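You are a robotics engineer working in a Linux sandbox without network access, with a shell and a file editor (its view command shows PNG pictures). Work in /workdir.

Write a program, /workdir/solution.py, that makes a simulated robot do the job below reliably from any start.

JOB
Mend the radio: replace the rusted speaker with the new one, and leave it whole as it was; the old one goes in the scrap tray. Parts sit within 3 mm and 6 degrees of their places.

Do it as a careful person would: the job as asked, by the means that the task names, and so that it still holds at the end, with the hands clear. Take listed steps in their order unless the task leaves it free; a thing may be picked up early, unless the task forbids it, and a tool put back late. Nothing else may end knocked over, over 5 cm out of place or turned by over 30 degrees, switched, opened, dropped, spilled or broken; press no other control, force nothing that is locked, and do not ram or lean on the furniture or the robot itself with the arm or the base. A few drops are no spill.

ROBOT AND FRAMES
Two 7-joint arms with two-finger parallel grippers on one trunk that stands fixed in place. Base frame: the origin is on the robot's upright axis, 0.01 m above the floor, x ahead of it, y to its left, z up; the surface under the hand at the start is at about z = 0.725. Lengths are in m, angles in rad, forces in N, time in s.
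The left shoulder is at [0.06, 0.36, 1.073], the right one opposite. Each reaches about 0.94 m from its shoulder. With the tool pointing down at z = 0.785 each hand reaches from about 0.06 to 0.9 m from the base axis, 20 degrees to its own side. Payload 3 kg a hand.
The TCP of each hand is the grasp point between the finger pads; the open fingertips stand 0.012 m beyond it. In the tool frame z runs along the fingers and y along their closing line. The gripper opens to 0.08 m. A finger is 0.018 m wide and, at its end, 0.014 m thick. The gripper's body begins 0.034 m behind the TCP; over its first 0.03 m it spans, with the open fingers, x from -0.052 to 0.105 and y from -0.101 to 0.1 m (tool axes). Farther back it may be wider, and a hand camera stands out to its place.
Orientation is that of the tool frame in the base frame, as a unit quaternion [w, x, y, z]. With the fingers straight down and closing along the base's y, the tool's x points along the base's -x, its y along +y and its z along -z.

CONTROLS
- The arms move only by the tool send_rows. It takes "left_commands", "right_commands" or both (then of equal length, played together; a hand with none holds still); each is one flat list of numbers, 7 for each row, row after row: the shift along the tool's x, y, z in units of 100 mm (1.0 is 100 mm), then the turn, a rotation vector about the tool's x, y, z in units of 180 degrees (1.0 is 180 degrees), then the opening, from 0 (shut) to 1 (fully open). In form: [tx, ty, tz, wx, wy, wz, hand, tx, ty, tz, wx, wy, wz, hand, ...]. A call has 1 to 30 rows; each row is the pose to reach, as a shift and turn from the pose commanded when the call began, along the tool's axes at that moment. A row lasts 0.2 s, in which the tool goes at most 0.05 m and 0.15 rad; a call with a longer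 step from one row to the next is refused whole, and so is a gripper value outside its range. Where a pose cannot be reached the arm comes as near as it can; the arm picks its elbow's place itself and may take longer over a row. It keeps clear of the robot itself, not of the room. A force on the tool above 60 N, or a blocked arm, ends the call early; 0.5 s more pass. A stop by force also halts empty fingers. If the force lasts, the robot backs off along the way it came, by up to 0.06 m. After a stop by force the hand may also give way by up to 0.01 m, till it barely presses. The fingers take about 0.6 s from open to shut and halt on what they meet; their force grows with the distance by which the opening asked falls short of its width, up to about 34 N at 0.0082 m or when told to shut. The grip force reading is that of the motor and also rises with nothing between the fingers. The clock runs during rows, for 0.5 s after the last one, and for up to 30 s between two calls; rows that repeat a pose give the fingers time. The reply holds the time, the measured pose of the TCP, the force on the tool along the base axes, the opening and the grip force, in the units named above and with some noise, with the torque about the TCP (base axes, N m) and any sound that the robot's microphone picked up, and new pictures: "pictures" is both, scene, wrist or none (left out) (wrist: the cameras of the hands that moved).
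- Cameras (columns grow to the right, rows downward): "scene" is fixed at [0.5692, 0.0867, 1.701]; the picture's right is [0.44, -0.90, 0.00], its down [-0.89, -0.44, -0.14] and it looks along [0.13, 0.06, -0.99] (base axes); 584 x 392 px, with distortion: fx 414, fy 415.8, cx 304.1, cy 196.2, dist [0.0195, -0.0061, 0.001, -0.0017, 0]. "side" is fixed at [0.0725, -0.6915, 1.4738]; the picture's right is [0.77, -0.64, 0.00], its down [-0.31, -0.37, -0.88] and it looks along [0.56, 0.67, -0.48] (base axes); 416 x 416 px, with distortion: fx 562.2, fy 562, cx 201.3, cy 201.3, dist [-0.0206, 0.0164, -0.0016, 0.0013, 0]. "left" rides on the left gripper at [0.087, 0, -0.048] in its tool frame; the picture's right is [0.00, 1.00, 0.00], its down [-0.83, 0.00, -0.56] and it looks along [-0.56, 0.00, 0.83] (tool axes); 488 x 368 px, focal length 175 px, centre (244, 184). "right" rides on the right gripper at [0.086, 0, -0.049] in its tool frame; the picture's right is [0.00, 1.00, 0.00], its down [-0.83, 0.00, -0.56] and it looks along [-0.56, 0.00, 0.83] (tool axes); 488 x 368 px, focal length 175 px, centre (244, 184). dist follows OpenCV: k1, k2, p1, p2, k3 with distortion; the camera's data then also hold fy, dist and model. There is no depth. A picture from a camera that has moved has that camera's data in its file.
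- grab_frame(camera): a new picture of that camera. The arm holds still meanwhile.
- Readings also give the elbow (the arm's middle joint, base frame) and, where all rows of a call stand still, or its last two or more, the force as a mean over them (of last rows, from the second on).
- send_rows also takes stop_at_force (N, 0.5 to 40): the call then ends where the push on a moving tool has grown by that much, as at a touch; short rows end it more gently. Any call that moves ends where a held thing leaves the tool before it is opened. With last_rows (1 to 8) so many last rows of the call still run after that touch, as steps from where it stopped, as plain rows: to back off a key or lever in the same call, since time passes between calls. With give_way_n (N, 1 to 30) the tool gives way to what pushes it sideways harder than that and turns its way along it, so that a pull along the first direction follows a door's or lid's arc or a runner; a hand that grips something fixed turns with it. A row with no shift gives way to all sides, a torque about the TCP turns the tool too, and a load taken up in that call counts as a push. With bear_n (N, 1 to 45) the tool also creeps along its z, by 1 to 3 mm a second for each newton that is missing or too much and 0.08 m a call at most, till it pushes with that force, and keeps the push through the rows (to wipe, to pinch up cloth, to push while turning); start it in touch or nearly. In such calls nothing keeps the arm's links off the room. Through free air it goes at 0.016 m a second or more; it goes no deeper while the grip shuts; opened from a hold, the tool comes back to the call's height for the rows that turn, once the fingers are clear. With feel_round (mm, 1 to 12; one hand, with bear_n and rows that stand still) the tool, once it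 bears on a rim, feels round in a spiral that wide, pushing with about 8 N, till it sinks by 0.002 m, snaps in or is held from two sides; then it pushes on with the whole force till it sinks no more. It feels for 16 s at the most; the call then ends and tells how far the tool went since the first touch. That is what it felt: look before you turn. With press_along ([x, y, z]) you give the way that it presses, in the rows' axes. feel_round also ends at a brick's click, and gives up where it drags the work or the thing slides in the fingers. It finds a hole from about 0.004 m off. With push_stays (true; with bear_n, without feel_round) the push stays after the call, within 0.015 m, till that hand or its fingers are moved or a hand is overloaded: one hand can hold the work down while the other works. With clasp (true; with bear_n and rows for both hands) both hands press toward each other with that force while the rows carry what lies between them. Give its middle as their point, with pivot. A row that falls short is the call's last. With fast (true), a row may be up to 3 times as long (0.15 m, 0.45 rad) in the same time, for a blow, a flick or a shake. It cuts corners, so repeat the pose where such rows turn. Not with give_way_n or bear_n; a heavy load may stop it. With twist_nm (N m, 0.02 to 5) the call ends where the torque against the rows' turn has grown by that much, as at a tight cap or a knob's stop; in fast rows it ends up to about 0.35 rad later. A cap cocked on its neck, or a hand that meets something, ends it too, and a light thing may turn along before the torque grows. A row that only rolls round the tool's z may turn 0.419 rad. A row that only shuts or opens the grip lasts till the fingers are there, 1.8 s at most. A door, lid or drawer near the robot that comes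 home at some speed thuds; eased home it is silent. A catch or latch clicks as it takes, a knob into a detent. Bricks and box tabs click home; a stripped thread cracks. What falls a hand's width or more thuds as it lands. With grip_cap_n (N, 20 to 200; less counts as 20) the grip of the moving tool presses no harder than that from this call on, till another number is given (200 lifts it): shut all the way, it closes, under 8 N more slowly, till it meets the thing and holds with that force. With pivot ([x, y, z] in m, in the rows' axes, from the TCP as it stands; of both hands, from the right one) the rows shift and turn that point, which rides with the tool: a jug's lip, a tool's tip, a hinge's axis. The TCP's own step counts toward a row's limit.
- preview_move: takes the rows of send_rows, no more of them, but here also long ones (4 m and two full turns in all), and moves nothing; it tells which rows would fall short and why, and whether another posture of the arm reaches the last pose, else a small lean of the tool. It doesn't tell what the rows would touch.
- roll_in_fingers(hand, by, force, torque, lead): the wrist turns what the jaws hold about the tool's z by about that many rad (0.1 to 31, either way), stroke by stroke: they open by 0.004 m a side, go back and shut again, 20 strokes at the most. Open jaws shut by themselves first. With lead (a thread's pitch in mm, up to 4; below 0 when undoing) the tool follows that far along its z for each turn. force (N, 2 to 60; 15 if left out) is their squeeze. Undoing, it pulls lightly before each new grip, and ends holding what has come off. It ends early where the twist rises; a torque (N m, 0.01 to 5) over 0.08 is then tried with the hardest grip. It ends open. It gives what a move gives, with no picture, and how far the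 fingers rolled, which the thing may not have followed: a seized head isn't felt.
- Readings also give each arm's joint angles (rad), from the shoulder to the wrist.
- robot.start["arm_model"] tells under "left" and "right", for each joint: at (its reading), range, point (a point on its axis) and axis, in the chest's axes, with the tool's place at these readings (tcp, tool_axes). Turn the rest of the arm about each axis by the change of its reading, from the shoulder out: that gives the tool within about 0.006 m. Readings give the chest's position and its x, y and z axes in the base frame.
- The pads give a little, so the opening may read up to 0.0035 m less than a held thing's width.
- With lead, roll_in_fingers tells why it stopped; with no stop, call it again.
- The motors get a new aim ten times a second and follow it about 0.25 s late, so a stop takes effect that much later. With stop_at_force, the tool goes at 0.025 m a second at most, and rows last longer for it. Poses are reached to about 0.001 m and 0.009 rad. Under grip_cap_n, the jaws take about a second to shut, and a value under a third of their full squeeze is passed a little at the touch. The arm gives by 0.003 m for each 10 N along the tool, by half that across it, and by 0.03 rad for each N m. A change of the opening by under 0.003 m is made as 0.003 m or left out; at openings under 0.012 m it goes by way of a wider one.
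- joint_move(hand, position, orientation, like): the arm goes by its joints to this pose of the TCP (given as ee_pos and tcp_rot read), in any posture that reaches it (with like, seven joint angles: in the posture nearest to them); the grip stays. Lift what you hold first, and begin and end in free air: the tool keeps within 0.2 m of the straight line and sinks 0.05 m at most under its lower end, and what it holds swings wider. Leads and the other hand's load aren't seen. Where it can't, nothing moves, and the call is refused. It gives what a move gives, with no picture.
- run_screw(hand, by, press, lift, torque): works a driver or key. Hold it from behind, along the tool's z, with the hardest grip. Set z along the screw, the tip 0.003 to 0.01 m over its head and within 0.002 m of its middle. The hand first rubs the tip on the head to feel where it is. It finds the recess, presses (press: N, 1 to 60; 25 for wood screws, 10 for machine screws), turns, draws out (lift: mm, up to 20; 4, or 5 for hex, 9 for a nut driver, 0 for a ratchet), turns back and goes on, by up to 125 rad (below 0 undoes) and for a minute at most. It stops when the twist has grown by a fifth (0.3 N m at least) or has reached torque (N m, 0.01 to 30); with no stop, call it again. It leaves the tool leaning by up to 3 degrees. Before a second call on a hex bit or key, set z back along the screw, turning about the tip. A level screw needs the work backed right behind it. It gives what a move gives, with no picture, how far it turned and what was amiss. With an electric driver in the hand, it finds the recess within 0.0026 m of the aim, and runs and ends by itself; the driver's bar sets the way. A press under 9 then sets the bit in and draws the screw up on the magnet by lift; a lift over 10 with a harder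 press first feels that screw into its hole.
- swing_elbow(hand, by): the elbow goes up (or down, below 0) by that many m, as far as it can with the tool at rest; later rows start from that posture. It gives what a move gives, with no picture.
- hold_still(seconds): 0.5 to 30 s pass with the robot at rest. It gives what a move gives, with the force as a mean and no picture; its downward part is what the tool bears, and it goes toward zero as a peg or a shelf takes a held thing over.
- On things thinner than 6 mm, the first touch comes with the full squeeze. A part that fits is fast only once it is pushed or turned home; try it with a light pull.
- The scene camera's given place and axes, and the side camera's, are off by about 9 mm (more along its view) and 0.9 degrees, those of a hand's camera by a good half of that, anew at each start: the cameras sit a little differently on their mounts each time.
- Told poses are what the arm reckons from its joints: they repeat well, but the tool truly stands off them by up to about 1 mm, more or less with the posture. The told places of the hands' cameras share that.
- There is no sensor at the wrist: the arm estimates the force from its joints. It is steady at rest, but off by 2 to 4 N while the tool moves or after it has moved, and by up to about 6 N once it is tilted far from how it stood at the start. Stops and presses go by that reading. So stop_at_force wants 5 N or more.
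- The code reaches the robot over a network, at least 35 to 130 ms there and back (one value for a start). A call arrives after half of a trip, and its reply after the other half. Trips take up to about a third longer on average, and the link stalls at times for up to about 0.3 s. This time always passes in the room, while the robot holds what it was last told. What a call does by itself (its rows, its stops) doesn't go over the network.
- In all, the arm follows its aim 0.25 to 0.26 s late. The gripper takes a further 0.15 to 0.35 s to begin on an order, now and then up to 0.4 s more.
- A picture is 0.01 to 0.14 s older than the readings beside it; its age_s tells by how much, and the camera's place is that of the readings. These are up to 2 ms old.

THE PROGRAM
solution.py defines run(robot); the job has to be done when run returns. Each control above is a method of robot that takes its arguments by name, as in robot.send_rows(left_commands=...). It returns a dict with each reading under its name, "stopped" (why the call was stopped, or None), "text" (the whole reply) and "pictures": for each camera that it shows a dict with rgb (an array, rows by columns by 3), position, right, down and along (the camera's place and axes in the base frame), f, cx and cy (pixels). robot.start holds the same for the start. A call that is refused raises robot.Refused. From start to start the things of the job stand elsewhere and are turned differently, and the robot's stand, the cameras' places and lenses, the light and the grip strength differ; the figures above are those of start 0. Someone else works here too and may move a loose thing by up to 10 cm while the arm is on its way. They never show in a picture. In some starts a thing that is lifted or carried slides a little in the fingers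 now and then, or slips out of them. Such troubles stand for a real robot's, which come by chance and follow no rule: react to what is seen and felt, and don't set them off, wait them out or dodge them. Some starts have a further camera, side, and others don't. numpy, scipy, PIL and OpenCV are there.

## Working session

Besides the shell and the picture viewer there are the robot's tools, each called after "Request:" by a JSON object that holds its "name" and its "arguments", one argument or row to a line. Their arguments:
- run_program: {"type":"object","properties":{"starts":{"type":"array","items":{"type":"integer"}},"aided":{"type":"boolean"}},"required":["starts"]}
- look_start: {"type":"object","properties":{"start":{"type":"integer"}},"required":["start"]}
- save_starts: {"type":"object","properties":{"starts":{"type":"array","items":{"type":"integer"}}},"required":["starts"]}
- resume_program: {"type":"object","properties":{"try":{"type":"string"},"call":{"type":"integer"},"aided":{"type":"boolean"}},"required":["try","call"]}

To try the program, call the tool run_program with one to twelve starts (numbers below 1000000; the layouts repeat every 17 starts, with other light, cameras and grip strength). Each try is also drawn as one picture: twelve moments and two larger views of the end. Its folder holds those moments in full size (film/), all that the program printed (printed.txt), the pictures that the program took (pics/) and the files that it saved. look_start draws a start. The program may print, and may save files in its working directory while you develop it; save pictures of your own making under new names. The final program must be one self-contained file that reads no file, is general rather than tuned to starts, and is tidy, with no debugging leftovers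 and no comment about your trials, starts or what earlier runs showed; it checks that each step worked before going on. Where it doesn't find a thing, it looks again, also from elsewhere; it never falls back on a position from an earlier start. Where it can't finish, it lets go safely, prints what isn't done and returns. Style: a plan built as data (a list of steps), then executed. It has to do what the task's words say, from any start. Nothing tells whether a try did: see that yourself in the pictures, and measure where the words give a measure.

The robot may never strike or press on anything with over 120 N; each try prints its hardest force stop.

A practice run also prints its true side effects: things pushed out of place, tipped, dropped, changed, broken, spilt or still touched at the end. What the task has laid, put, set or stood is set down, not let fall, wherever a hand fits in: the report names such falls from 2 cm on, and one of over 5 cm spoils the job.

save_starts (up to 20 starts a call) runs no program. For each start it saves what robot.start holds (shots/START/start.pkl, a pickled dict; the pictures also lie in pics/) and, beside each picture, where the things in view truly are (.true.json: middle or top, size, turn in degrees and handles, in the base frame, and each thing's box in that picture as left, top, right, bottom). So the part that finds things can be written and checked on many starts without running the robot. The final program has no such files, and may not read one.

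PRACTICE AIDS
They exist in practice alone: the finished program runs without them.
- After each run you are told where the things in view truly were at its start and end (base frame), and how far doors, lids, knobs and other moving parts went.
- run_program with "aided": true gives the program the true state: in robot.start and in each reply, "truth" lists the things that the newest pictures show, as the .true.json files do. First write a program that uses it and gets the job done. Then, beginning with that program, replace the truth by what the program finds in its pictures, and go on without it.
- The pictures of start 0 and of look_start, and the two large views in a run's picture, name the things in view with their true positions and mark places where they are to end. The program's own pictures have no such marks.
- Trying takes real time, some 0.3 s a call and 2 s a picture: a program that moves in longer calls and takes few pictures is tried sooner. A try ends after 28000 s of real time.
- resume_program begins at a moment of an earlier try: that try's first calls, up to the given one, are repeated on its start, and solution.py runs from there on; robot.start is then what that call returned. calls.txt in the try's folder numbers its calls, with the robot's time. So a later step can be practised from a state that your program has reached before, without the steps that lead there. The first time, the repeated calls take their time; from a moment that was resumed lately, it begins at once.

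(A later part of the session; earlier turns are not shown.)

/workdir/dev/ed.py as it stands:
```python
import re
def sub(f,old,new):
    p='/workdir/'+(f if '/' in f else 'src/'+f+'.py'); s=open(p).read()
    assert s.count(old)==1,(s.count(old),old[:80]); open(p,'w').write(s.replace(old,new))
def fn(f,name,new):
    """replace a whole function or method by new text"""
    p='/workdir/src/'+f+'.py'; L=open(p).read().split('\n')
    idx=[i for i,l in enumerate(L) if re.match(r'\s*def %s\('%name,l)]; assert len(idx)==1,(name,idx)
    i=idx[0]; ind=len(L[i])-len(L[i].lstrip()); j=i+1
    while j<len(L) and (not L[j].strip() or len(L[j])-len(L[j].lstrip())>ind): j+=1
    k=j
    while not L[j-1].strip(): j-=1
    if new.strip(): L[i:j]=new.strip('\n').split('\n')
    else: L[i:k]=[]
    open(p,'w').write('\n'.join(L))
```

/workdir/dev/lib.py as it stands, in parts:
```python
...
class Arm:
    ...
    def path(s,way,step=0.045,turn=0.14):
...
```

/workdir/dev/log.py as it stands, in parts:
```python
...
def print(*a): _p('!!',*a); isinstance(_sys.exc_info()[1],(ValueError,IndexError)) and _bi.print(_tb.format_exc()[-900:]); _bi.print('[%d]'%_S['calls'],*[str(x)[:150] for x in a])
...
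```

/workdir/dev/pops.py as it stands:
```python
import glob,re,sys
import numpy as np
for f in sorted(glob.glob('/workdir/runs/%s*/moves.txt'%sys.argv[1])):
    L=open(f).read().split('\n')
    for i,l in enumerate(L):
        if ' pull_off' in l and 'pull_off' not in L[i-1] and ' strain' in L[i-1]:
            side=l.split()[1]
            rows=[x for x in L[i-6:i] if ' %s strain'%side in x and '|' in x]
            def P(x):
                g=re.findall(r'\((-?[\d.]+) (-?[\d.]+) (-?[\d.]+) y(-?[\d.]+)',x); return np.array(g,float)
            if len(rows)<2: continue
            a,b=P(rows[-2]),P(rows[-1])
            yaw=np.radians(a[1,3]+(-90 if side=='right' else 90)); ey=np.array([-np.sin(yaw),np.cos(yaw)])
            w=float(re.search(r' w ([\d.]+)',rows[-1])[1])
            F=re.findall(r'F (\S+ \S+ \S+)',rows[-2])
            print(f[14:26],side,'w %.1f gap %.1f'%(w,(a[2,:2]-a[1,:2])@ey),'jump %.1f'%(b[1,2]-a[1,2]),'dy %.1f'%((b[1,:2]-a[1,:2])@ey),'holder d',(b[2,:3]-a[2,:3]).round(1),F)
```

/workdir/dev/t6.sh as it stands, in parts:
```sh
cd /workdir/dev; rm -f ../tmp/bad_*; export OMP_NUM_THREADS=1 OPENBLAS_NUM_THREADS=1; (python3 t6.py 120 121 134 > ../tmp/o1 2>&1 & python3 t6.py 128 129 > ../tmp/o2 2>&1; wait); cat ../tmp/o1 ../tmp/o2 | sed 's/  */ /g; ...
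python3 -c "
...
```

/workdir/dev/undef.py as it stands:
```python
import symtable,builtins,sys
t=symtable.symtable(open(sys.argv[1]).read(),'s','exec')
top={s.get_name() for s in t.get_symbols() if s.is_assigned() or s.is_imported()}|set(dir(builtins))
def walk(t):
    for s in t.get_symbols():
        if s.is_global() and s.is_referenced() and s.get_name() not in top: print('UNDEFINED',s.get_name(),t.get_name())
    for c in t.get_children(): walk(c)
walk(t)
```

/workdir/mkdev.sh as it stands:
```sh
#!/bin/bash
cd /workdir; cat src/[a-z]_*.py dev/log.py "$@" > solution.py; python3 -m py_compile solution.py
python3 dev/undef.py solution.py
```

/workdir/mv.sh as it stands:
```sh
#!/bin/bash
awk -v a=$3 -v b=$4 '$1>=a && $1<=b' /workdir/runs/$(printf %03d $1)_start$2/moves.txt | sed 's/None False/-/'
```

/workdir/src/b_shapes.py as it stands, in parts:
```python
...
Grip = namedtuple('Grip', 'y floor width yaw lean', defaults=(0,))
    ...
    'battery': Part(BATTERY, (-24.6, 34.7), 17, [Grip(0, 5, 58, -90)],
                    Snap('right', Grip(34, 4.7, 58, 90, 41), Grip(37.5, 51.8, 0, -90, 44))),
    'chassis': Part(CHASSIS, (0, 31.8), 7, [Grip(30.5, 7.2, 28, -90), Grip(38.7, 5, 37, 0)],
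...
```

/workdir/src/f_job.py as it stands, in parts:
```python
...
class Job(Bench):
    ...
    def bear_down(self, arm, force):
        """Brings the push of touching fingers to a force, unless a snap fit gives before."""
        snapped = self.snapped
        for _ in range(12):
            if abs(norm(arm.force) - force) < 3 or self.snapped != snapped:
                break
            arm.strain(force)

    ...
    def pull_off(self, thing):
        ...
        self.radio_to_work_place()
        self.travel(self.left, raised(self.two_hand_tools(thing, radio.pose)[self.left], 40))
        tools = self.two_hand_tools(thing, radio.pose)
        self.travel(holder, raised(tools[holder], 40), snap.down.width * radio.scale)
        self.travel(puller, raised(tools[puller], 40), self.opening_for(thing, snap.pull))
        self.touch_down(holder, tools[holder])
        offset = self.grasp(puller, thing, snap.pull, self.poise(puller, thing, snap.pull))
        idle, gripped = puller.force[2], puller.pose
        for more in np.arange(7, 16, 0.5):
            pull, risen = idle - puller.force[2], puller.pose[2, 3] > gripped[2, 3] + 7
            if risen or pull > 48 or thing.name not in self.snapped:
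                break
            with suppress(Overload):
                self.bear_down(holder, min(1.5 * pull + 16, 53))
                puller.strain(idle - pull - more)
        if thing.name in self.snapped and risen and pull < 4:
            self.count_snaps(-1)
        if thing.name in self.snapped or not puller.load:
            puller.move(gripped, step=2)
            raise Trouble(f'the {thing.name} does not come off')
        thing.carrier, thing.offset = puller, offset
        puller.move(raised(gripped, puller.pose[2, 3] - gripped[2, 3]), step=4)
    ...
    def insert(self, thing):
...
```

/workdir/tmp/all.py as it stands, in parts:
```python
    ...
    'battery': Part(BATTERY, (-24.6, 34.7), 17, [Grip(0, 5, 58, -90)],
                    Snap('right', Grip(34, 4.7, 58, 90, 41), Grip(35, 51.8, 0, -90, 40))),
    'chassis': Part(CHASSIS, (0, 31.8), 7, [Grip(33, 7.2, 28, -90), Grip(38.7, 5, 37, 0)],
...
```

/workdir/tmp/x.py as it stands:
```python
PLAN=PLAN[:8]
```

```bash
cd /workdir && python3 dev/pops.py 067; grep -h "touch_down" runs/067*/log.txt | awk '{printf "%s %s; ", $3,$5}'
```

```text
067_start208 right w 57.3 gap 28.1 jump 18.7 dy 0.1 holder d [0. 0. 0.] ['5 4 -28.6', '-6 4 52']
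067_start208 left w 28.1 gap -32.9 jump 7.3 dy 1.1 holder d [-0.8  2.   0.7] ['6 -2 -32.6', '-5 -5 50']
067_start215 left w 25.6 gap -31.7 jump 5.6 dy -0.1 holder d [ 0.  -0.1 -0.2] ['4 2 -5.9', '-4 -4 13']
067_start215 right w 56.7 gap 28.2 jump 20.5 dy -1.4 holder d [ 0.1 -0.1 -0.1] ['6 1 -32.4', '-4 2 54']
067_start215 left w 27.6 gap -32.7 jump 4.9 dy 0.1 holder d [ 0.2  0.6 -0.3] ['6 1 -12.0', '-4 -3 22']
067_start230 right w 55.9 gap 28.1 jump 23.3 dy -0.9 holder d [ 0.1 -0.3  0. ] ['5 0 -30.6', '-6 3 50']
067_start230 left w 27.0 gap -32.7 jump 4.4 dy 0.5 holder d [0.1 0.9 0.2] ['2 4 -3.2', '-3 -2 13']
067_start241 right w 55.9 gap 29.1 jump 23.8 dy -0.1 holder d [ 0.1 -0.1  0. ] ['6 1 -35.1', '-4 2 52']
067_start241 left w 27.6 gap -32.6 jump 6.0 dy -0.6 holder d [0.4 0.9 0. ] ['4 -1 -18.6', '-4 -3 31']
067_start255 left w 24.1 gap -31.0 jump 4.6 dy 0.8 holder d [ 0.   0.  -0.1] ['0 1 -3.2', '-3 -3 14']
067_start255 right w 52.9 gap 27.8 jump 16.5 dy -2.3 holder d [0.3 0.4 0. ] ['6 2 -34.8', '-7 2 53']
067_start255 left w 25.9 gap -32.7 jump 3.3 dy -0.0 holder d [0. 0. 0.] ['3 -1 -5.3', '-2 -2 16']
067_start258 right w 55.9 gap 28.5 jump 19.4 dy 1.2 holder d [ 0.2  0.2 -0.1] ['5 2 -29.3', '-6 3 50']
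067_start258 left w 27.7 gap -32.8 jump 5.9 dy -0.8 holder d [0.6 0.4 0.1] ['6 -0 -10.7', '-5 -2 20']
067_start259 left w 26.0 gap -31.5 jump 6.7 dy -0.5 holder d [ 0.2  0.  -0.1] ['2 -1 -10.1', '-3 -3 20']
067_start259 right w 57.5 gap 28.3 jump 21.8 dy 1.7 holder d [0.2 0.  0. ] ['5 2 -31.3', '-6 1 50']
067_start259 left w 28.0 gap -33.0 jump 6.8 dy -0.3 holder d [0.7 0.4 0.3] ['3 -2 -12.4', '-4 -3 21']
067_start273 right w 51.9 gap 29.1 jump 0.1 dy -0.5 holder d [-0.1 -0.5  0.1] ['6 2 -28.3', '-6 4 46']
right -0.8; left -0.4; right -0.8; right 0.0; left 0.3; right 0.2; right 0.5; left -0.9; right 0.2; right -0.1; left -0.5; right -0.1; right -0.3; left 1.5; right -0.5; right -0.5; left -1.1; right -0.5; right -0.6; left -0.7; right -1.0; right 0.6; left -1.0; right 0.6; 
```

```bash
cd /workdir && grep "limit" runs/067_start273/log.txt | cut -c1-150; ./mv.sh 67 273 104 128 | sed 's/ j .*//' | cut -c1-200; sed -n 120,127p runs/067_start273/calls.txt
```

```text
 123       text: ['heard: pop', 'stopped in row 1 (left hand): the force on the tool passed its limit at 86 N (the readings are from after the stop); 
104 left rise 7 7 True aim (697.2 124.7 791.1 y-94.5 t44.0) pose (697.4 125.2 791.1 y-94.5 t44.0) F -2 2 0.7 w 0.0
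105 right poise 1 - aim (694.6 96.7 821.8 y85.4 t41.0) pose (693.5 96.4 821.7 y85.5 t40.9) F -1 1 -0.6 w 68.0
106 right poise 6 9 False aim (694.9 96.7 796.5 y85.4 t41.0) pose (694.5 96.6 796.8 y85.5 t40.9) F -1 -0 -0.7 w 68.0
107 right rise 5 7 False aim (694.7 96.7 782.0 y85.4 t40.9) pose (694.2 96.5 782.1 y85.5 t40.9) F 0 1 -0.1 w 68.0
108 right open_to 2 - aim (694.5 96.5 782.0 y85.4 t40.8) pose (694.2 96.2 782.0 y85.4 t40.7) F 0 1 0.3 w 51.9
109 left strain 4 - aim (696.9 124.6 786.1 y-94.5 t44.0) pose (697.4 125.1 791.0 y-94.4 t44.1) F -3 1 11.6 w 0.0
110 left strain 2 - aim (696.4 124.4 784.6 y-94.5 t44.0) pose (697.4 125.1 790.9 y-94.4 t44.1) F -4 2 16.8 w 0.0
111 right strain 1 - aim (694.6 96.5 783.7 y85.4 t40.8) pose (694.3 96.2 782.0 y85.4 t40.7) F -1 -1 -4.4 w 51.9 | (697.5 125.2 790.9 y-94.4 t44.1) F -4 2 17
112 left strain 2 - aim (695.8 124.3 782.5 y-94.5 t44.0) pose (697.8 125.3 790.9 y-94.4 t44.0) F -4 2 21.0 w 0.0
113 right strain 1 - aim (694.5 96.1 785.5 y85.4 t40.8) pose (694.6 96.4 782.0 y85.5 t40.9) F 2 -0 -11.6 w 51.9 | (697.8 125.3 790.9 y-94.4 t44.0) F -4 2 21
114 left strain 3 - aim (695.2 123.9 778.2 y-94.5 t44.0) pose (697.7 125.3 790.9 y-94.5 t44.2) F -4 3 29.9 w 0.0 | (694.6 96.4 782.0 y85.4 t40.7) F 2 -0 -12
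115 left strain 2 - aim (694.5 123.7 776.8 y-94.5 t44.0) pose (697.7 125.3 790.9 y-94.4 t44.2) F -3 2 31.9 w 0.0 | (694.6 96.4 782.0 y85.4 t40.7) F 2 -1 -13
116 right strain 1 - aim (694.8 95.7 788.0 y85.4 t40.8) pose (694.5 96.3 782.0 y85.4 t40.7) F 4 2 -16.1 w 51.9 | (697.6 125.3 790.9 y-94.5 t44.2) F -3 2 32
117 left strain 3 - aim (693.9 123.3 773.8 y-94.5 t44.0) pose (697.6 125.2 790.8 y-94.4 t44.2) F -5 3 39.2 w 0.0 | (694.4 96.2 782.0 y85.4 t40.7) F 4 2 -16
118 right strain 1 - aim (695.3 95.5 790.9 y85.4 t40.8) pose (694.4 96.2 782.0 y85.4 t40.7) F 4 1 -21.5 w 51.9 | (697.6 125.2 790.8 y-94.5 t44.2) F -5 3 40
119 left strain 3 - aim (693.0 122.8 770.6 y-94.5 t44.0) pose (697.6 125.1 790.8 y-94.5 t44.2) F -5 3 45.7 w 0.0 | (694.4 96.1 782.0 y85.4 t40.7) F 4 1 -21
120 right strain 1 - aim (695.8 95.2 794.1 y85.4 t40.8) pose (694.1 95.9 782.0 y85.2 t40.7) F 6 2 -28.3 w 51.9 | (697.4 124.8 790.8 y-94.6 t44.2) F -6 4 46
121 left strain 2 - aim (692.1 122.3 768.3 y-94.5 t44.0) pose (697.3 124.7 790.8 y-94.6 t44.2) F -5 4 52.8 w 0.0 | (694.0 95.8 782.0 y85.2 t40.7) F 6 2 -28
122 right strain 1 - aim (696.6 94.8 797.4 y85.4 t40.8) pose (693.9 95.4 782.1 y85.4 t40.7) F 5 3 -33.7 w 51.9 | (697.3 124.3 790.9 y-94.6 t44.4) F -6 3 53
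124 right pull_off 1 - aim (693.9 96.4 786.7 y85.4 t40.6) pose (693.1 96.9 784.5 y85.4 t40.3) F -0 0 0.8 w 51.9
125 left pull_off 1 - aim (697.6 125.1 793.2 y-94.5 t44.0) pose (698.1 125.7 793.3 y-94.4 t44.1) F 0 2 0.5 w 0.0
126 left open_to 2 - aim (697.7 125.2 793.2 y-94.5 t44.0) pose (698.0 125.6 793.3 y-94.4 t44.1) F 0 2 0.7 w 9.9
127 left advance 6 - aim (699.7 149.5 818.3 y-94.5 t44.0) pose (700.0 149.7 818.0 y-94.4 t44.1) F -2 2 0.1 w 9.9
128 left stand_by 11 - aim (619.8 479.8 949.2 y-45.1 t0.1) pose (619.4 479.3 948.4 y-45.2 t0.3) F -0 0 1.5 w 9.9
120 194.7 s send_rows
121 195.7 s send_rows
122 196.4 s send_rows
123 197.4 s send_rows
124 198.1 s send_rows
125 198.9 s send_rows
126 200.2 s send_rows
127 202.0 s send_rows
```

```bash
cd /workdir && grep -n -A6 "def pointing_down" src/a_geom.py; cat > solution.py <<'E'
import numpy as np
from scipy.spatial.transform import Rotation
def show(r):
    f=lambda k,m=1:' '.join('%.1f'%(m*v) for v in r[k])
    print('R',f('right_ee_pos',1000),'F',f('right_wrist_force'),'T',f('right_ft_torque',10),'| L',f('left_ee_pos',1000),'F',f('left_wrist_force'),'T',f('left_ft_torque',10),'pop' if 'pop' in r['text'] else '',(r.get('stopped') or '')[:90])
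def run(robot):
    r=robot.start; show(r)
    w,x,y,z=r['right_tcp_rot']; up=Rotation.from_quat([x,y,z,w]).as_matrix()[2]
    for k in range(14):
        r=robot.send_rows(right_commands=[*(up*0.005).tolist(),0,0,0,0]); show(r)
        if 'pop' in r['text'] or r['stopped']: break
E
```

```text
87:def pointing_down(yaw=0, lean=0):
88-    """The tool's orientation; with a lean the wrist tips over toward the camera's side."""
89-    return at(yaw=yaw) @ motion([0, 0, 0, 0, 180 - lean, 0])
90-
91-
92-# ---------------------------------------------------------------- shapes
93-
```

Request:
{"name": "resume_program", "arguments": {
  "try": "067_start273",
  "call": 122
}}

```text
start 273: the program ran to its end; ended at 202 s after 7 calls; force stops 0; side effects: mend case was pushed out of place; mend chassis is still touched; mend battery is still touched; picture: runs/068_start273/film.png
truly, at the start (base frame, m): new speaker middle [0.667, 0.008, 0.735], turned -93.0 degrees; radio chassis middle [0.81, 0.152, 0.775], turned -96.0 degrees; flat battery pack middle [0.808, 0.129, 0.776], turned -96.0 degrees; belt clip middle [0.813, 0.184, 0.79], turned -96.0 degrees; scrap tray top [0.732, 0.38, 0.733], turned -96.0 degrees; scrap tray middle [0.732, 0.38, 0.741], turned -96.0 degrees; log book middle [0.587, -0.319, 0.738], turned -92.0 degrees
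truly, at the end (base frame, m): new speaker middle [0.602, 0.008, 0.735], turned -93.0 degrees; radio chassis middle [0.694, 0.087, 0.767], turned -95.0 degrees; flat battery pack middle [0.694, 0.063, 0.787], turned -95.0 degrees; belt clip middle [0.626, 0.175, 0.735], turned -95.0 degrees; scrap tray top [0.732, 0.38, 0.733], turned -96.0 degrees; radio housing middle [0.697, 0.136, 0.756], turned -95.0 degrees; scrap tray middle [0.732, 0.38, 0.741], turned -96.0 degrees; radio service leaflet middle [1.058, 0.224, 0.867], turned -80.0 degrees; log book middle [0.587, -0.319, 0.738], turned -92.0 degrees
R 693.8 95.5 782.1 F 5.1 3.2 -33.7 T 2.7 -5.1 -0.9 | L 697.2 124.2 790.8 F -5.5 3.3 53.4 T -1.2 1.8 -0.2  
R 693.8 95.4 782.1 F 5.4 2.9 -33.4 T 2.5 -4.8 -0.6 | L 697.2 124.1 790.8 F -5.5 3.1 53.5 T -1.1 1.9 -0.2  
R 693.6 95.1 782.2 F 5.6 3.6 -35.0 T 1.8 -5.1 -1.2 | L 697.0 123.7 790.9 F -6.1 2.9 52.7 T -2.4 1.4 0.1  
R 693.6 95.1 782.3 F 4.4 1.4 -34.5 T 1.5 -5.0 -1.0 | L 697.0 123.7 790.9 F -6.6 3.0 53.3 T -2.3 1.4 0.7  
R 693.6 95.1 782.4 F 4.7 1.5 -36.1 T 1.2 -5.3 -1.2 | L 697.0 123.8 791.0 F -6.6 2.9 53.6 T -2.1 1.6 0.6  
R 693.6 95.1 782.4 F 4.8 1.5 -36.1 T 1.1 -5.3 -1.0 | L 697.0 123.7 791.0 F -6.5 2.8 53.6 T -2.2 1.4 0.6  
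R 693.6 95.0 782.4 F 4.6 1.4 -36.1 T 1.0 -5.4 -1.0 | L 697.0 123.7 791.0 F -6.4 2.7 53.4 T -2.3 1.5 0.5  
R 696.7 94.1 800.6 F -0.4 -0.2 -1.0 T 1.5 -2.2 -2.2 | L 697.9 124.3 790.7 F -1.2 1.5 49.4 T -1.0 1.1 0.5 pop
```

```bash
cd /workdir && cat > tmp/e.py <<'E'
import sys; sys.path.insert(0,'/workdir/dev')
from ed import *
sub('b_shapes',"Grip(37.5, 51.8, 0, -90, 44)","Grip(35, 51.8, 0, -90, 40)")
sub('f_job',"        for more in np.arange(7, 16, 0.5):\n","        for _ in range(24):\n")
sub('f_job',"""            with suppress(Overload):
                self.bear_down(holder""","""            more = np.clip(18 - pull / 2, 2, 8)  # a hard pull nearly tips the radio, so it grows slowly
            with suppress(Overload):
                self.bear_down(holder""")
E
python3 tmp/e.py; ./mkdev.sh tmp/x.py
```

```text
(no output)
```

Request:
{"name": "run_program", "arguments": {
  "starts": [273,208,215,230,241,255,126,117]
}}

```text
start 273: the program ran to its end; ended at 278 s after 166 calls; force stops 0; side effects: mend case was pushed out of place; picture: runs/069_start273/film.png
truly, at the start (base frame, m): new speaker middle [0.667, 0.008, 0.735], turned -93.0 degrees; radio chassis middle [0.81, 0.152, 0.775], turned -96.0 degrees; flat battery pack middle [0.808, 0.129, 0.776], turned -96.0 degrees; belt clip middle [0.813, 0.184, 0.79], turned -96.0 degrees; scrap tray top [0.732, 0.38, 0.733], turned -96.0 degrees; scrap tray middle [0.732, 0.38, 0.741], turned -96.0 degrees; log book middle [0.587, -0.319, 0.738], turned -92.0 degrees
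truly, at the end (base frame, m): new speaker middle [0.611, 0.063, 0.735], turned -93.0 degrees; circuit board middle [0.695, 0.087, 0.75], turned -95.0 degrees; shield can middle [0.695, 0.087, 0.752], turned -95.0 degrees; radio chassis middle [0.661, 0.52, 0.738], turned -96.0 degrees; flat battery pack middle [0.611, -0.064, 0.737], turned -96.0 degrees; belt clip middle [0.627, 0.176, 0.735], turned -96.0 degrees; scrap tray top [0.732, 0.38, 0.733], turned -96.0 degrees; scrap tray middle [0.732, 0.38, 0.741], turned -96.0 degrees; yellow t-shirt middle [0.763, -0.466, 0.734], its own corners (two of the hem, then the upper outer ends) [[1.001, -0.209, 0.731], [0.951, -0.705, 0.731], [0.603, -0.819, 0.732], [0.94, -0.185, 0.732]], the middle of its top edge [0.888, -0.566, 0.735], 61% lying open; log book middle [0.587, -0.319, 0.738], turned -92.0 degrees
[166] The radio is mended.
calls 166 pics 30 sim 278 real 228

start 208: the program ran to its end; ended at 306 s after 181 calls; force stops 0; side effects: mend case was pushed out of place; picture: runs/069_start208/film.png
truly, at the start (base frame, m): new speaker middle [0.659, 0.029, 0.749], turned -80.0 degrees; radio chassis middle [0.808, 0.168, 0.793], turned -96.0 degrees; flat battery pack middle [0.805, 0.143, 0.794], turned -96.0 degrees; belt clip middle [0.811, 0.203, 0.809], turned -96.0 degrees; scrap tray top [0.73, 0.397, 0.747], turned -96.0 degrees; log book middle [0.584, -0.302, 0.751], turned -92.0 degrees; scrap tray middle [0.73, 0.397, 0.754], turned -96.0 degrees
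truly, at the end (base frame, m): new speaker middle [0.652, 0.305, 0.749], turned -80.0 degrees; circuit board middle [0.684, 0.096, 0.765], turned -96.0 degrees; shield can middle [0.684, 0.096, 0.767], turned -96.0 degrees; radio chassis middle [0.685, 0.568, 0.752], turned -96.0 degrees; flat battery pack middle [0.643, -0.07, 0.751], turned -96.0 degrees; belt clip middle [0.644, 0.417, 0.749], turned -96.0 degrees; scrap tray top [0.73, 0.397, 0.747], turned -96.0 degrees; scrap tray middle [0.73, 0.397, 0.754], turned -96.0 degrees; yellow t-shirt middle [0.759, -0.45, 0.747], its own corners (two of the hem, then the upper outer ends) [[0.998, -0.194, 0.744], [0.947, -0.689, 0.744], [0.598, -0.802, 0.745], [0.936, -0.169, 0.745]], the middle of its top edge [0.884, -0.55, 0.748], 61% lying open; log book middle [0.584, -0.302, 0.751], turned -92.0 degrees
[181] The radio is mended.
calls 181 pics 30 sim 306 real 260

start 215: the program ran to its end; ended at 300 s after 181 calls; force stops 0; side effects: mend case was pushed out of place; picture: runs/069_start215/film.png
truly, at the start (base frame, m): new speaker middle [0.766, 0.021, 0.747], turned -94.0 degrees; radio chassis middle [0.788, 0.271, 0.789], turned -88.0 degrees; flat battery pack middle [0.789, 0.247, 0.791], turned -88.0 degrees; belt clip middle [0.787, 0.306, 0.806], turned -88.0 degrees; scrap tray top [0.681, 0.488, 0.744], turned -88.0 degrees; log book middle [0.629, -0.224, 0.75], turned -84.0 degrees; scrap tray middle [0.681, 0.488, 0.751], turned -88.0 degrees; radio housing middle [0.785, 0.324, 0.777], turned -88.0 degrees
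truly, at the end (base frame, m): new speaker middle [0.62, -0.104, 0.747], turned -94.0 degrees; circuit board middle [0.652, 0.136, 0.763], turned -88.0 degrees; shield can middle [0.652, 0.136, 0.764], turned -88.0 degrees; radio chassis middle [0.603, 0.64, 0.75], turned -88.0 degrees; flat battery pack middle [0.733, 0.009, 0.749], turned -88.0 degrees; belt clip middle [0.587, 0.424, 0.746], turned -88.0 degrees; scrap tray top [0.681, 0.488, 0.744], turned -88.0 degrees; scrap tray middle [0.681, 0.488, 0.751], turned -88.0 degrees; yellow t-shirt middle [0.823, -0.347, 0.745], its own corners (two of the hem, then the upper outer ends) [[1.025, -0.061, 0.742], [1.041, -0.559, 0.742], [0.711, -0.718, 0.744], [0.96, -0.045, 0.743]], the middle of its top edge [0.96, -0.43, 0.746], 61% lying open; log book middle [0.629, -0.224, 0.75], turned -84.0 degrees; torch middle [0.85, -0.697, 0.79], turned -88.0 degrees; earpiece case middle [0.93, -0.685, 0.751], turned -88.0 degrees
[181] The radio is mended.
calls 181 pics 30 sim 300 real 338

start 230: the program ran to its end; ended at 299 s after 174 calls; force stops 0; side effects: mend case was pushed out of place; picture: runs/069_start230/film.png
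truly, at the start (base frame, m): new speaker middle [0.715, -0.094, 0.747], turned -84.0 degrees; radio chassis middle [0.816, 0.146, 0.79], turned -98.0 degrees; flat battery pack middle [0.813, 0.122, 0.791], turned -98.0 degrees; belt clip middle [0.821, 0.181, 0.806], turned -98.0 degrees; scrap tray top [0.746, 0.377, 0.745], turned -98.0 degrees; log book middle [0.578, -0.316, 0.75], turned -94.0 degrees; scrap tray middle [0.746, 0.377, 0.753], turned -98.0 degrees
truly, at the end (base frame, m): new speaker middle [0.587, -0.137, 0.747], turned -84.0 degrees; circuit board middle [0.694, 0.088, 0.763], turned -97.0 degrees; shield can middle [0.694, 0.088, 0.765], turned -97.0 degrees; radio chassis middle [0.693, 0.536, 0.751], turned -97.0 degrees; flat battery pack middle [0.677, -0.048, 0.749], turned -97.0 degrees; belt clip middle [0.621, 0.192, 0.747], turned -98.0 degrees; scrap tray top [0.746, 0.377, 0.745], turned -98.0 degrees; scrap tray middle [0.746, 0.377, 0.753], turned -98.0 degrees; yellow t-shirt middle [0.749, -0.469, 0.746], its own corners (two of the hem, then the upper outer ends) [[0.995, -0.221, 0.743], [0.929, -0.714, 0.743], [0.577, -0.817, 0.744], [0.934, -0.194, 0.744]], the middle of its top edge [0.87, -0.574, 0.747], 61% lying open; log book middle [0.578, -0.316, 0.75], turned -94.0 degrees; torch middle [0.718, -0.819, 0.791], turned -98.0 degrees; earpiece case middle [0.798, -0.82, 0.753], turned -98.0 degrees
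[174] The radio is mended.
calls 174 pics 30 sim 299 real 259

start 241: the program ran to its end; ended at 305 s after 177 calls; force stops 0; side effects: mend case was pushed out of place; picture: runs/069_start241/film.png
truly, at the start (base frame, m): new speaker middle [0.706, -0.091, 0.734], turned -126.0 degrees; radio chassis middle [0.815, 0.115, 0.776], turned -98.0 degrees; flat battery pack middle [0.811, 0.091, 0.778], turned -98.0 degrees; belt clip middle [0.82, 0.15, 0.793], turned -98.0 degrees; scrap tray top [0.748, 0.347, 0.732], turned -98.0 degrees; log book middle [0.57, -0.344, 0.737], turned -94.0 degrees; scrap tray middle [0.748, 0.347, 0.739], turned -98.0 degrees
truly, at the end (base frame, m): new speaker middle [0.611, 0.04, 0.734], turned -126.0 degrees; circuit board middle [0.704, 0.07, 0.75], turned -98.0 degrees; shield can middle [0.704, 0.07, 0.752], turned -98.0 degrees; radio chassis middle [0.684, 0.496, 0.737], turned -99.0 degrees; flat battery pack middle [0.62, -0.055, 0.736], turned -98.0 degrees; belt clip middle [0.628, 0.176, 0.734], turned -99.0 degrees; scrap tray top [0.748, 0.347, 0.732], turned -98.0 degrees; scrap tray middle [0.748, 0.347, 0.739], turned -98.0 degrees; yellow t-shirt middle [0.739, -0.499, 0.732], its own corners (two of the hem, then the upper outer ends) [[0.989, -0.254, 0.729], [0.916, -0.747, 0.729], [0.563, -0.845, 0.73], [0.928, -0.227, 0.73]], the middle of its top edge [0.859, -0.605, 0.734], 61% lying open; log book middle [0.57, -0.344, 0.737], turned -94.0 degrees; torch middle [0.703, -0.849, 0.771], turned -98.0 degrees
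[177] The radio is mended.
calls 177 pics 30 sim 305 real 246

start 255: the program ran to its end; ended at 290 s after 170 calls; force stops 0; side effects: mend case was pushed out of place; picture: runs/069_start255/film.png
truly, at the start (base frame, m): new speaker middle [0.674, 0.047, 0.732], turned -121.0 degrees; radio chassis middle [0.806, 0.1, 0.772], turned -100.0 degrees; flat battery pack middle [0.802, 0.077, 0.774], turned -100.0 degrees; belt clip middle [0.813, 0.133, 0.787], turned -100.0 degrees; scrap tray top [0.748, 0.334, 0.729], turned -100.0 degrees; log book middle [0.546, -0.35, 0.734], turned -96.0 degrees
truly, at the end (base frame, m): new speaker middle [0.604, 0.049, 0.732], turned -120.0 degrees; circuit board middle [0.695, 0.089, 0.747], turned -100.0 degrees; shield can middle [0.696, 0.089, 0.748], turned -99.0 degrees; radio chassis middle [0.684, 0.486, 0.735], turned -100.0 degrees; flat battery pack middle [0.636, -0.048, 0.733], turned -100.0 degrees; belt clip middle [0.604, 0.153, 0.731], turned -100.0 degrees; scrap tray top [0.748, 0.334, 0.729], turned -100.0 degrees; scrap tray middle [0.748, 0.334, 0.736], turned -100.0 degrees; yellow t-shirt middle [0.709, -0.511, 0.73], its own corners (two of the hem, then the upper outer ends) [[0.967, -0.276, 0.727], [0.876, -0.765, 0.727], [0.52, -0.85, 0.728], [0.908, -0.246, 0.728]], the middle of its top edge [0.824, -0.622, 0.731], 61% lying open; log book middle [0.546, -0.35, 0.734], turned -96.0 degrees; radio housing middle [0.702, 0.139, 0.753], turned -99.0 degrees
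[170] The radio is mended.
calls 170 pics 30 sim 290 real 239

start 126: the program ran to its end; ended at 337 s after 199 calls; force stops 0; side effects: mend case was pushed out of place; picture: runs/069_start126/film.png
truly, at the start (base frame, m): new speaker middle [0.752, -0.012, 0.747], turned -73.0 degrees; radio chassis middle [0.812, 0.209, 0.792], turned -92.0 degrees; flat battery pack middle [0.811, 0.183, 0.793], turned -92.0 degrees; belt clip middle [0.813, 0.246, 0.809], turned -92.0 degrees; scrap tray top [0.719, 0.432, 0.744], turned -92.0 degrees; scrap tray middle [0.719, 0.432, 0.751], turned -92.0 degrees
truly, at the end (base frame, m): new speaker middle [0.619, -0.135, 0.747], turned -74.0 degrees; circuit board middle [0.675, 0.103, 0.764], turned -92.0 degrees; shield can middle [0.675, 0.103, 0.766], turned -92.0 degrees; radio chassis middle [0.644, 0.592, 0.75], turned -92.0 degrees; flat battery pack middle [0.693, -0.047, 0.749], turned -92.0 degrees; belt clip middle [0.621, 0.385, 0.746], turned -92.0 degrees; scrap tray top [0.719, 0.432, 0.744], turned -92.0 degrees; scrap tray middle [0.719, 0.432, 0.751], turned -92.0 degrees; log book middle [0.62, -0.275, 0.748], turned -88.0 degrees; yellow t-shirt middle [0.806, -0.41, 0.745], its own corners (two of the hem, then the upper outer ends) [[1.026, -0.139, 0.742], [1.009, -0.636, 0.742], [0.669, -0.773, 0.743], [0.963, -0.118, 0.743]], the middle of its top edge [0.936, -0.502, 0.746], 61% lying open; torch middle [0.809, -0.761, 0.788], turned -92.0 degrees; earpiece case middle [0.889, -0.754, 0.753], turned -92.0 degrees
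[199] The radio is mended.
calls 199 pics 30 sim 337 real 289

start 117: the program ran to its end; ended at 318 s after 185 calls; force stops 0; side effects: mend case was pushed out of place; picture: runs/069_start117/film.png
truly, at the start (base frame, m): new speaker middle [0.735, -0.078, 0.741], turned -118.0 degrees; radio chassis middle [0.815, 0.149, 0.781], turned -96.0 degrees; flat battery pack middle [0.813, 0.126, 0.783], turned -96.0 degrees; belt clip middle [0.819, 0.183, 0.797], turned -96.0 degrees; scrap tray top [0.739, 0.379, 0.738], turned -96.0 degrees; log book middle [0.589, -0.319, 0.743], turned -92.0 degrees
truly, at the end (base frame, m): new speaker middle [0.595, -0.128, 0.741], turned -114.0 degrees; circuit board middle [0.693, 0.086, 0.756], turned -96.0 degrees; shield can middle [0.693, 0.087, 0.757], turned -96.0 degrees; radio chassis middle [0.677, 0.528, 0.744], turned -97.0 degrees; flat battery pack middle [0.677, -0.049, 0.742], turned -96.0 degrees; belt clip middle [0.621, 0.2, 0.74], turned -96.0 degrees; scrap tray top [0.739, 0.379, 0.738], turned -96.0 degrees; scrap tray middle [0.739, 0.379, 0.745], turned -96.0 degrees; yellow t-shirt middle [0.764, -0.468, 0.739], its own corners (two of the hem, then the upper outer ends) [[1.003, -0.213, 0.736], [0.95, -0.708, 0.736], [0.601, -0.82, 0.737], [0.942, -0.188, 0.737]], the middle of its top edge [0.888, -0.569, 0.74], 61% lying open; log book middle [0.589, -0.319, 0.743], turned -92.0 degrees; earpiece case middle [0.823, -0.817, 0.746], turned -96.0 degrees
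[185] The radio is mended.
calls 185 pics 30 sim 317 real 262
```

```bash
cd /workdir && python3 dev/pops.py 069
```

```text
069_start117 right w 53.6 gap 25.8 jump 20.0 dy -0.4 holder d [ 0.2  0.  -0.1] ['2 -2 -29.8', '-5 2 44']
069_start117 left w 26.4 gap -32.5 jump 6.3 dy -0.9 holder d [0.9 0.2 0.4] ['4 -2 -30.2', '-4 -3 52']
069_start126 left w 26.8 gap -31.6 jump 14.3 dy 2.7 holder d [ 0.4 -0.3  0. ] ['0 2 -38.0', '-3 -3 52']
069_start126 right w 58.8 gap 26.2 jump 27.0 dy 2.7 holder d [0.7 1.2 0.1] ['4 3 -32.1', '-4 2 54']
069_start126 left w 29.1 gap -32.4 jump 6.4 dy 0.6 holder d [-0.1  1.7 -0.1] ['4 1 -21.7', '-4 -2 33']
069_start208 right w 57.3 gap 26.3 jump 12.4 dy -1.8 holder d [0.2 0.2 0. ] ['-1 -3 -32.2', '-2 4 50']
069_start208 left w 28.1 gap -32.6 jump 6.6 dy 0.4 holder d [-0.4  1.8  0.5] ['-0 -1 -35.6', '-4 -3 50']
069_start215 left w 25.6 gap -31.6 jump 5.7 dy 0.5 holder d [ 0.3  0.5 -0.4] ['5 1 -7.6', '-3 -4 14']
069_start215 right w 56.5 gap 25.9 jump 20.4 dy -2.0 holder d [ 0.1 -0.1 -0.1] ['3 2 -34.3', '-4 2 53']
069_start215 left w 27.6 gap -32.8 jump 5.2 dy -0.3 holder d [-0.1  0.6  0.1] ['5 0 -12.5', '-5 -4 24']
069_start230 right w 55.9 gap 26.3 jump 16.5 dy -2.4 holder d [ 0.1 -0.1 -0.1] ['3 4 -36.1', '-4 4 56']
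069_start230 left w 27.0 gap -32.8 jump 4.1 dy 0.5 holder d [0.3 0.2 0.1] ['4 3 -1.2', '-3 -3 13']
069_start241 right w 55.9 gap 26.5 jump 20.2 dy 0.4 holder d [0.4 0.1 0.2] ['5 0 -31.5', '-4 2 51']
069_start241 left w 27.6 gap -32.3 jump 5.1 dy -0.1 holder d [-0.1  1.   0.3] ['6 -2 -12.2', '-5 -3 26']
069_start255 left w 24.1 gap -31.5 jump 5.0 dy 0.6 holder d [ 0.   0.1 -0.1] ['2 3 -7.0', '-3 -2 13']
069_start255 right w 52.9 gap 25.0 jump 17.5 dy -0.1 holder d [0.5 0.3 0. ] ['6 2 -31.0', '-5 3 51']
069_start255 left w 25.9 gap -31.9 jump 3.7 dy 0.2 holder d [ 0.1  0.1 -0.1] ['4 -1 -4.6', '-5 -2 12']
069_start273 right w 52.1 gap 26.4 jump 25.1 dy 1.0 holder d [1.1 0.6 0.3] ['5 2 -30.6', '-4 3 51']
```

```bash
cd /workdir && for s in 273 126; do grep "strain" runs/069_start$s/moves.txt | grep "right strain.* w 5[0-9].* t41\|right strain.*t4[01]\.. *)" | sed 's/None False//; s/ y-\?[0-9.]* t/ t/g; s/ j .*//' | cut -c1-170 | tail -8; echo; done;  grep "left strain" runs/069_start126/moves.txt | head -12 | sed 's/None False//; s/ y-\?[0-9.]* t/ t/g; s/ j .*//' | cut -c1-170 | tail -8
```

```text
112 right strain 1  aim (695.5 96.1 786.2 t41.2) pose (695.0 95.8 781.6 t41.2) F 2 -2 -10.2 w 52.1 | (696.9 121.7 791.1 t39.9) F -3 2 23
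115 right strain 1  aim (695.8 95.6 788.6 t41.2) pose (695.4 95.8 781.4 t41.2) F 4 -1 -16.7 w 52.1 | (697.2 121.9 790.9 t39.9) F -5 2 34
117 right strain 1  aim (696.4 95.0 791.3 t41.2) pose (695.4 95.7 781.4 t41.2) F 6 2 -20.5 w 52.1 | (697.1 121.8 790.9 t40.0) F -5 3 41
119 right strain 1  aim (697.2 94.8 793.6 t41.2) pose (695.4 95.4 781.4 t41.2) F 5 1 -25.4 w 52.1 | (697.1 121.5 790.8 t39.9) F -5 3 47
121 right strain 1  aim (697.9 94.3 795.0 t41.2) pose (695.4 95.3 781.4 t41.2) F 6 1 -27.5 w 52.1 | (697.1 121.4 790.8 t39.9) F -5 3 51
122 right strain 1  aim (698.7 93.9 796.3 t41.2) pose (695.4 94.8 781.6 t41.2) F 4 1 -28.9 w 52.1 | (697.4 121.1 790.8 t40.0) F -5 3 51
123 right strain 1  aim (699.2 93.6 797.3 t41.2) pose (695.4 94.7 781.7 t41.1) F 5 2 -30.6 w 52.1 | (697.4 121.0 790.8 t40.0) F -4 3 51
124 right strain 1  aim (700.5 93.8 800.6 t41.2) pose (702.0 95.1 806.8 t41.3) F -1 1 0.1 w 52.1 | (698.5 121.6 791.1 t39.9) F -0 2 50

136 right strain 1  aim (677.8 113.4 807.9 t41.0) pose (676.5 112.7 798.3 t41.1) F 5 2 -16.5 w 58.8 | (677.2 138.9 808.7 t40.0) F -6 2 33
138 right strain 1  aim (678.5 113.3 810.6 t41.0) pose (676.5 112.6 798.3 t40.9) F 3 2 -20.4 w 58.8 | (677.1 138.8 808.6 t40.1) F -5 2 40
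140 right strain 1  aim (679.2 113.1 812.8 t41.0) pose (676.4 111.9 798.4 t40.8) F 4 2 -25.2 w 58.8 | (677.1 138.0 808.6 t40.1) F -4 1 45
142 right strain 1  aim (679.9 113.0 814.7 t41.0) pose (676.4 111.4 798.4 t40.6) F 4 2 -27.8 w 58.8 | (677.1 137.4 808.6 t40.1) F -6 3 52
143 right strain 1  aim (680.5 112.8 815.9 t41.0) pose (676.7 111.2 798.4 t40.6) F 2 2 -28.7 w 58.8 | (677.4 137.3 808.6 t40.1) F -6 4 52
144 right strain 1  aim (680.8 112.5 817.0 t41.0) pose (676.8 111.1 798.4 t40.5) F 3 2 -30.1 w 58.8 | (677.5 137.2 808.6 t40.1) F -6 4 53
145 right strain 1  aim (681.2 112.2 817.8 t41.0) pose (676.7 110.9 798.4 t40.5) F 4 3 -32.1 w 58.8 | (677.4 137.1 808.6 t40.0) F -4 2 54
146 right strain 1  aim (681.7 112.0 818.5 t41.0) pose (682.1 113.4 825.4 t41.1) F -2 -5 7.4 w 58.8 | (678.1 138.3 808.7 t40.1) F -1 5 53

99 left strain 1  aim (682.2 191.0 824.0 t39.9) pose (679.7 190.4 812.7 t39.7) F 3 -0 -29.2 w 26.8 | (679.7 158.8 795.0 t27.0) F -5 -4 49
101 left strain 1  aim (682.8 191.6 825.1 t39.9) pose (679.6 190.7 812.7 t39.7) F 4 -0 -31.7 w 26.8 | (679.5 159.0 795.0 t27.1) F -4 -3 52
102 left strain 1  aim (683.3 192.1 826.1 t39.9) pose (680.1 190.7 812.7 t39.7) F 0 2 -38.0 w 26.8 | (679.9 159.1 795.0 t27.1) F -3 -3 52
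103 left strain 1  aim (683.3 193.1 826.9 t39.9) pose (683.3 193.3 827.0 t39.8) F -0 -1 -1.5 w 26.8 | (680.3 158.8 795.0 t27.2) F -0 -1 49
128 left strain 4  aim (677.5 138.9 804.1 t40.0) pose (677.3 139.2 808.9 t40.0) F -3 1 12.2 w 0.0
129 left strain 1  aim (676.9 138.9 802.8 t40.0) pose (677.3 139.2 808.8 t39.9) F -1 0 13.4 w 0.0
131 left strain 2  aim (676.7 138.6 800.2 t40.0) pose (677.2 139.1 808.8 t40.0) F -4 3 21.4 w 0.0
133 left strain 2  aim (676.1 138.5 797.5 t40.0) pose (677.2 139.0 808.8 t40.0) F -6 3 25.9 w 0.0
```

```bash
cd /workdir && ./mkdev.sh; df -h /workdir | tail -1
```

```text
/dev/vda        252G  8.4G   73G  11% /
```

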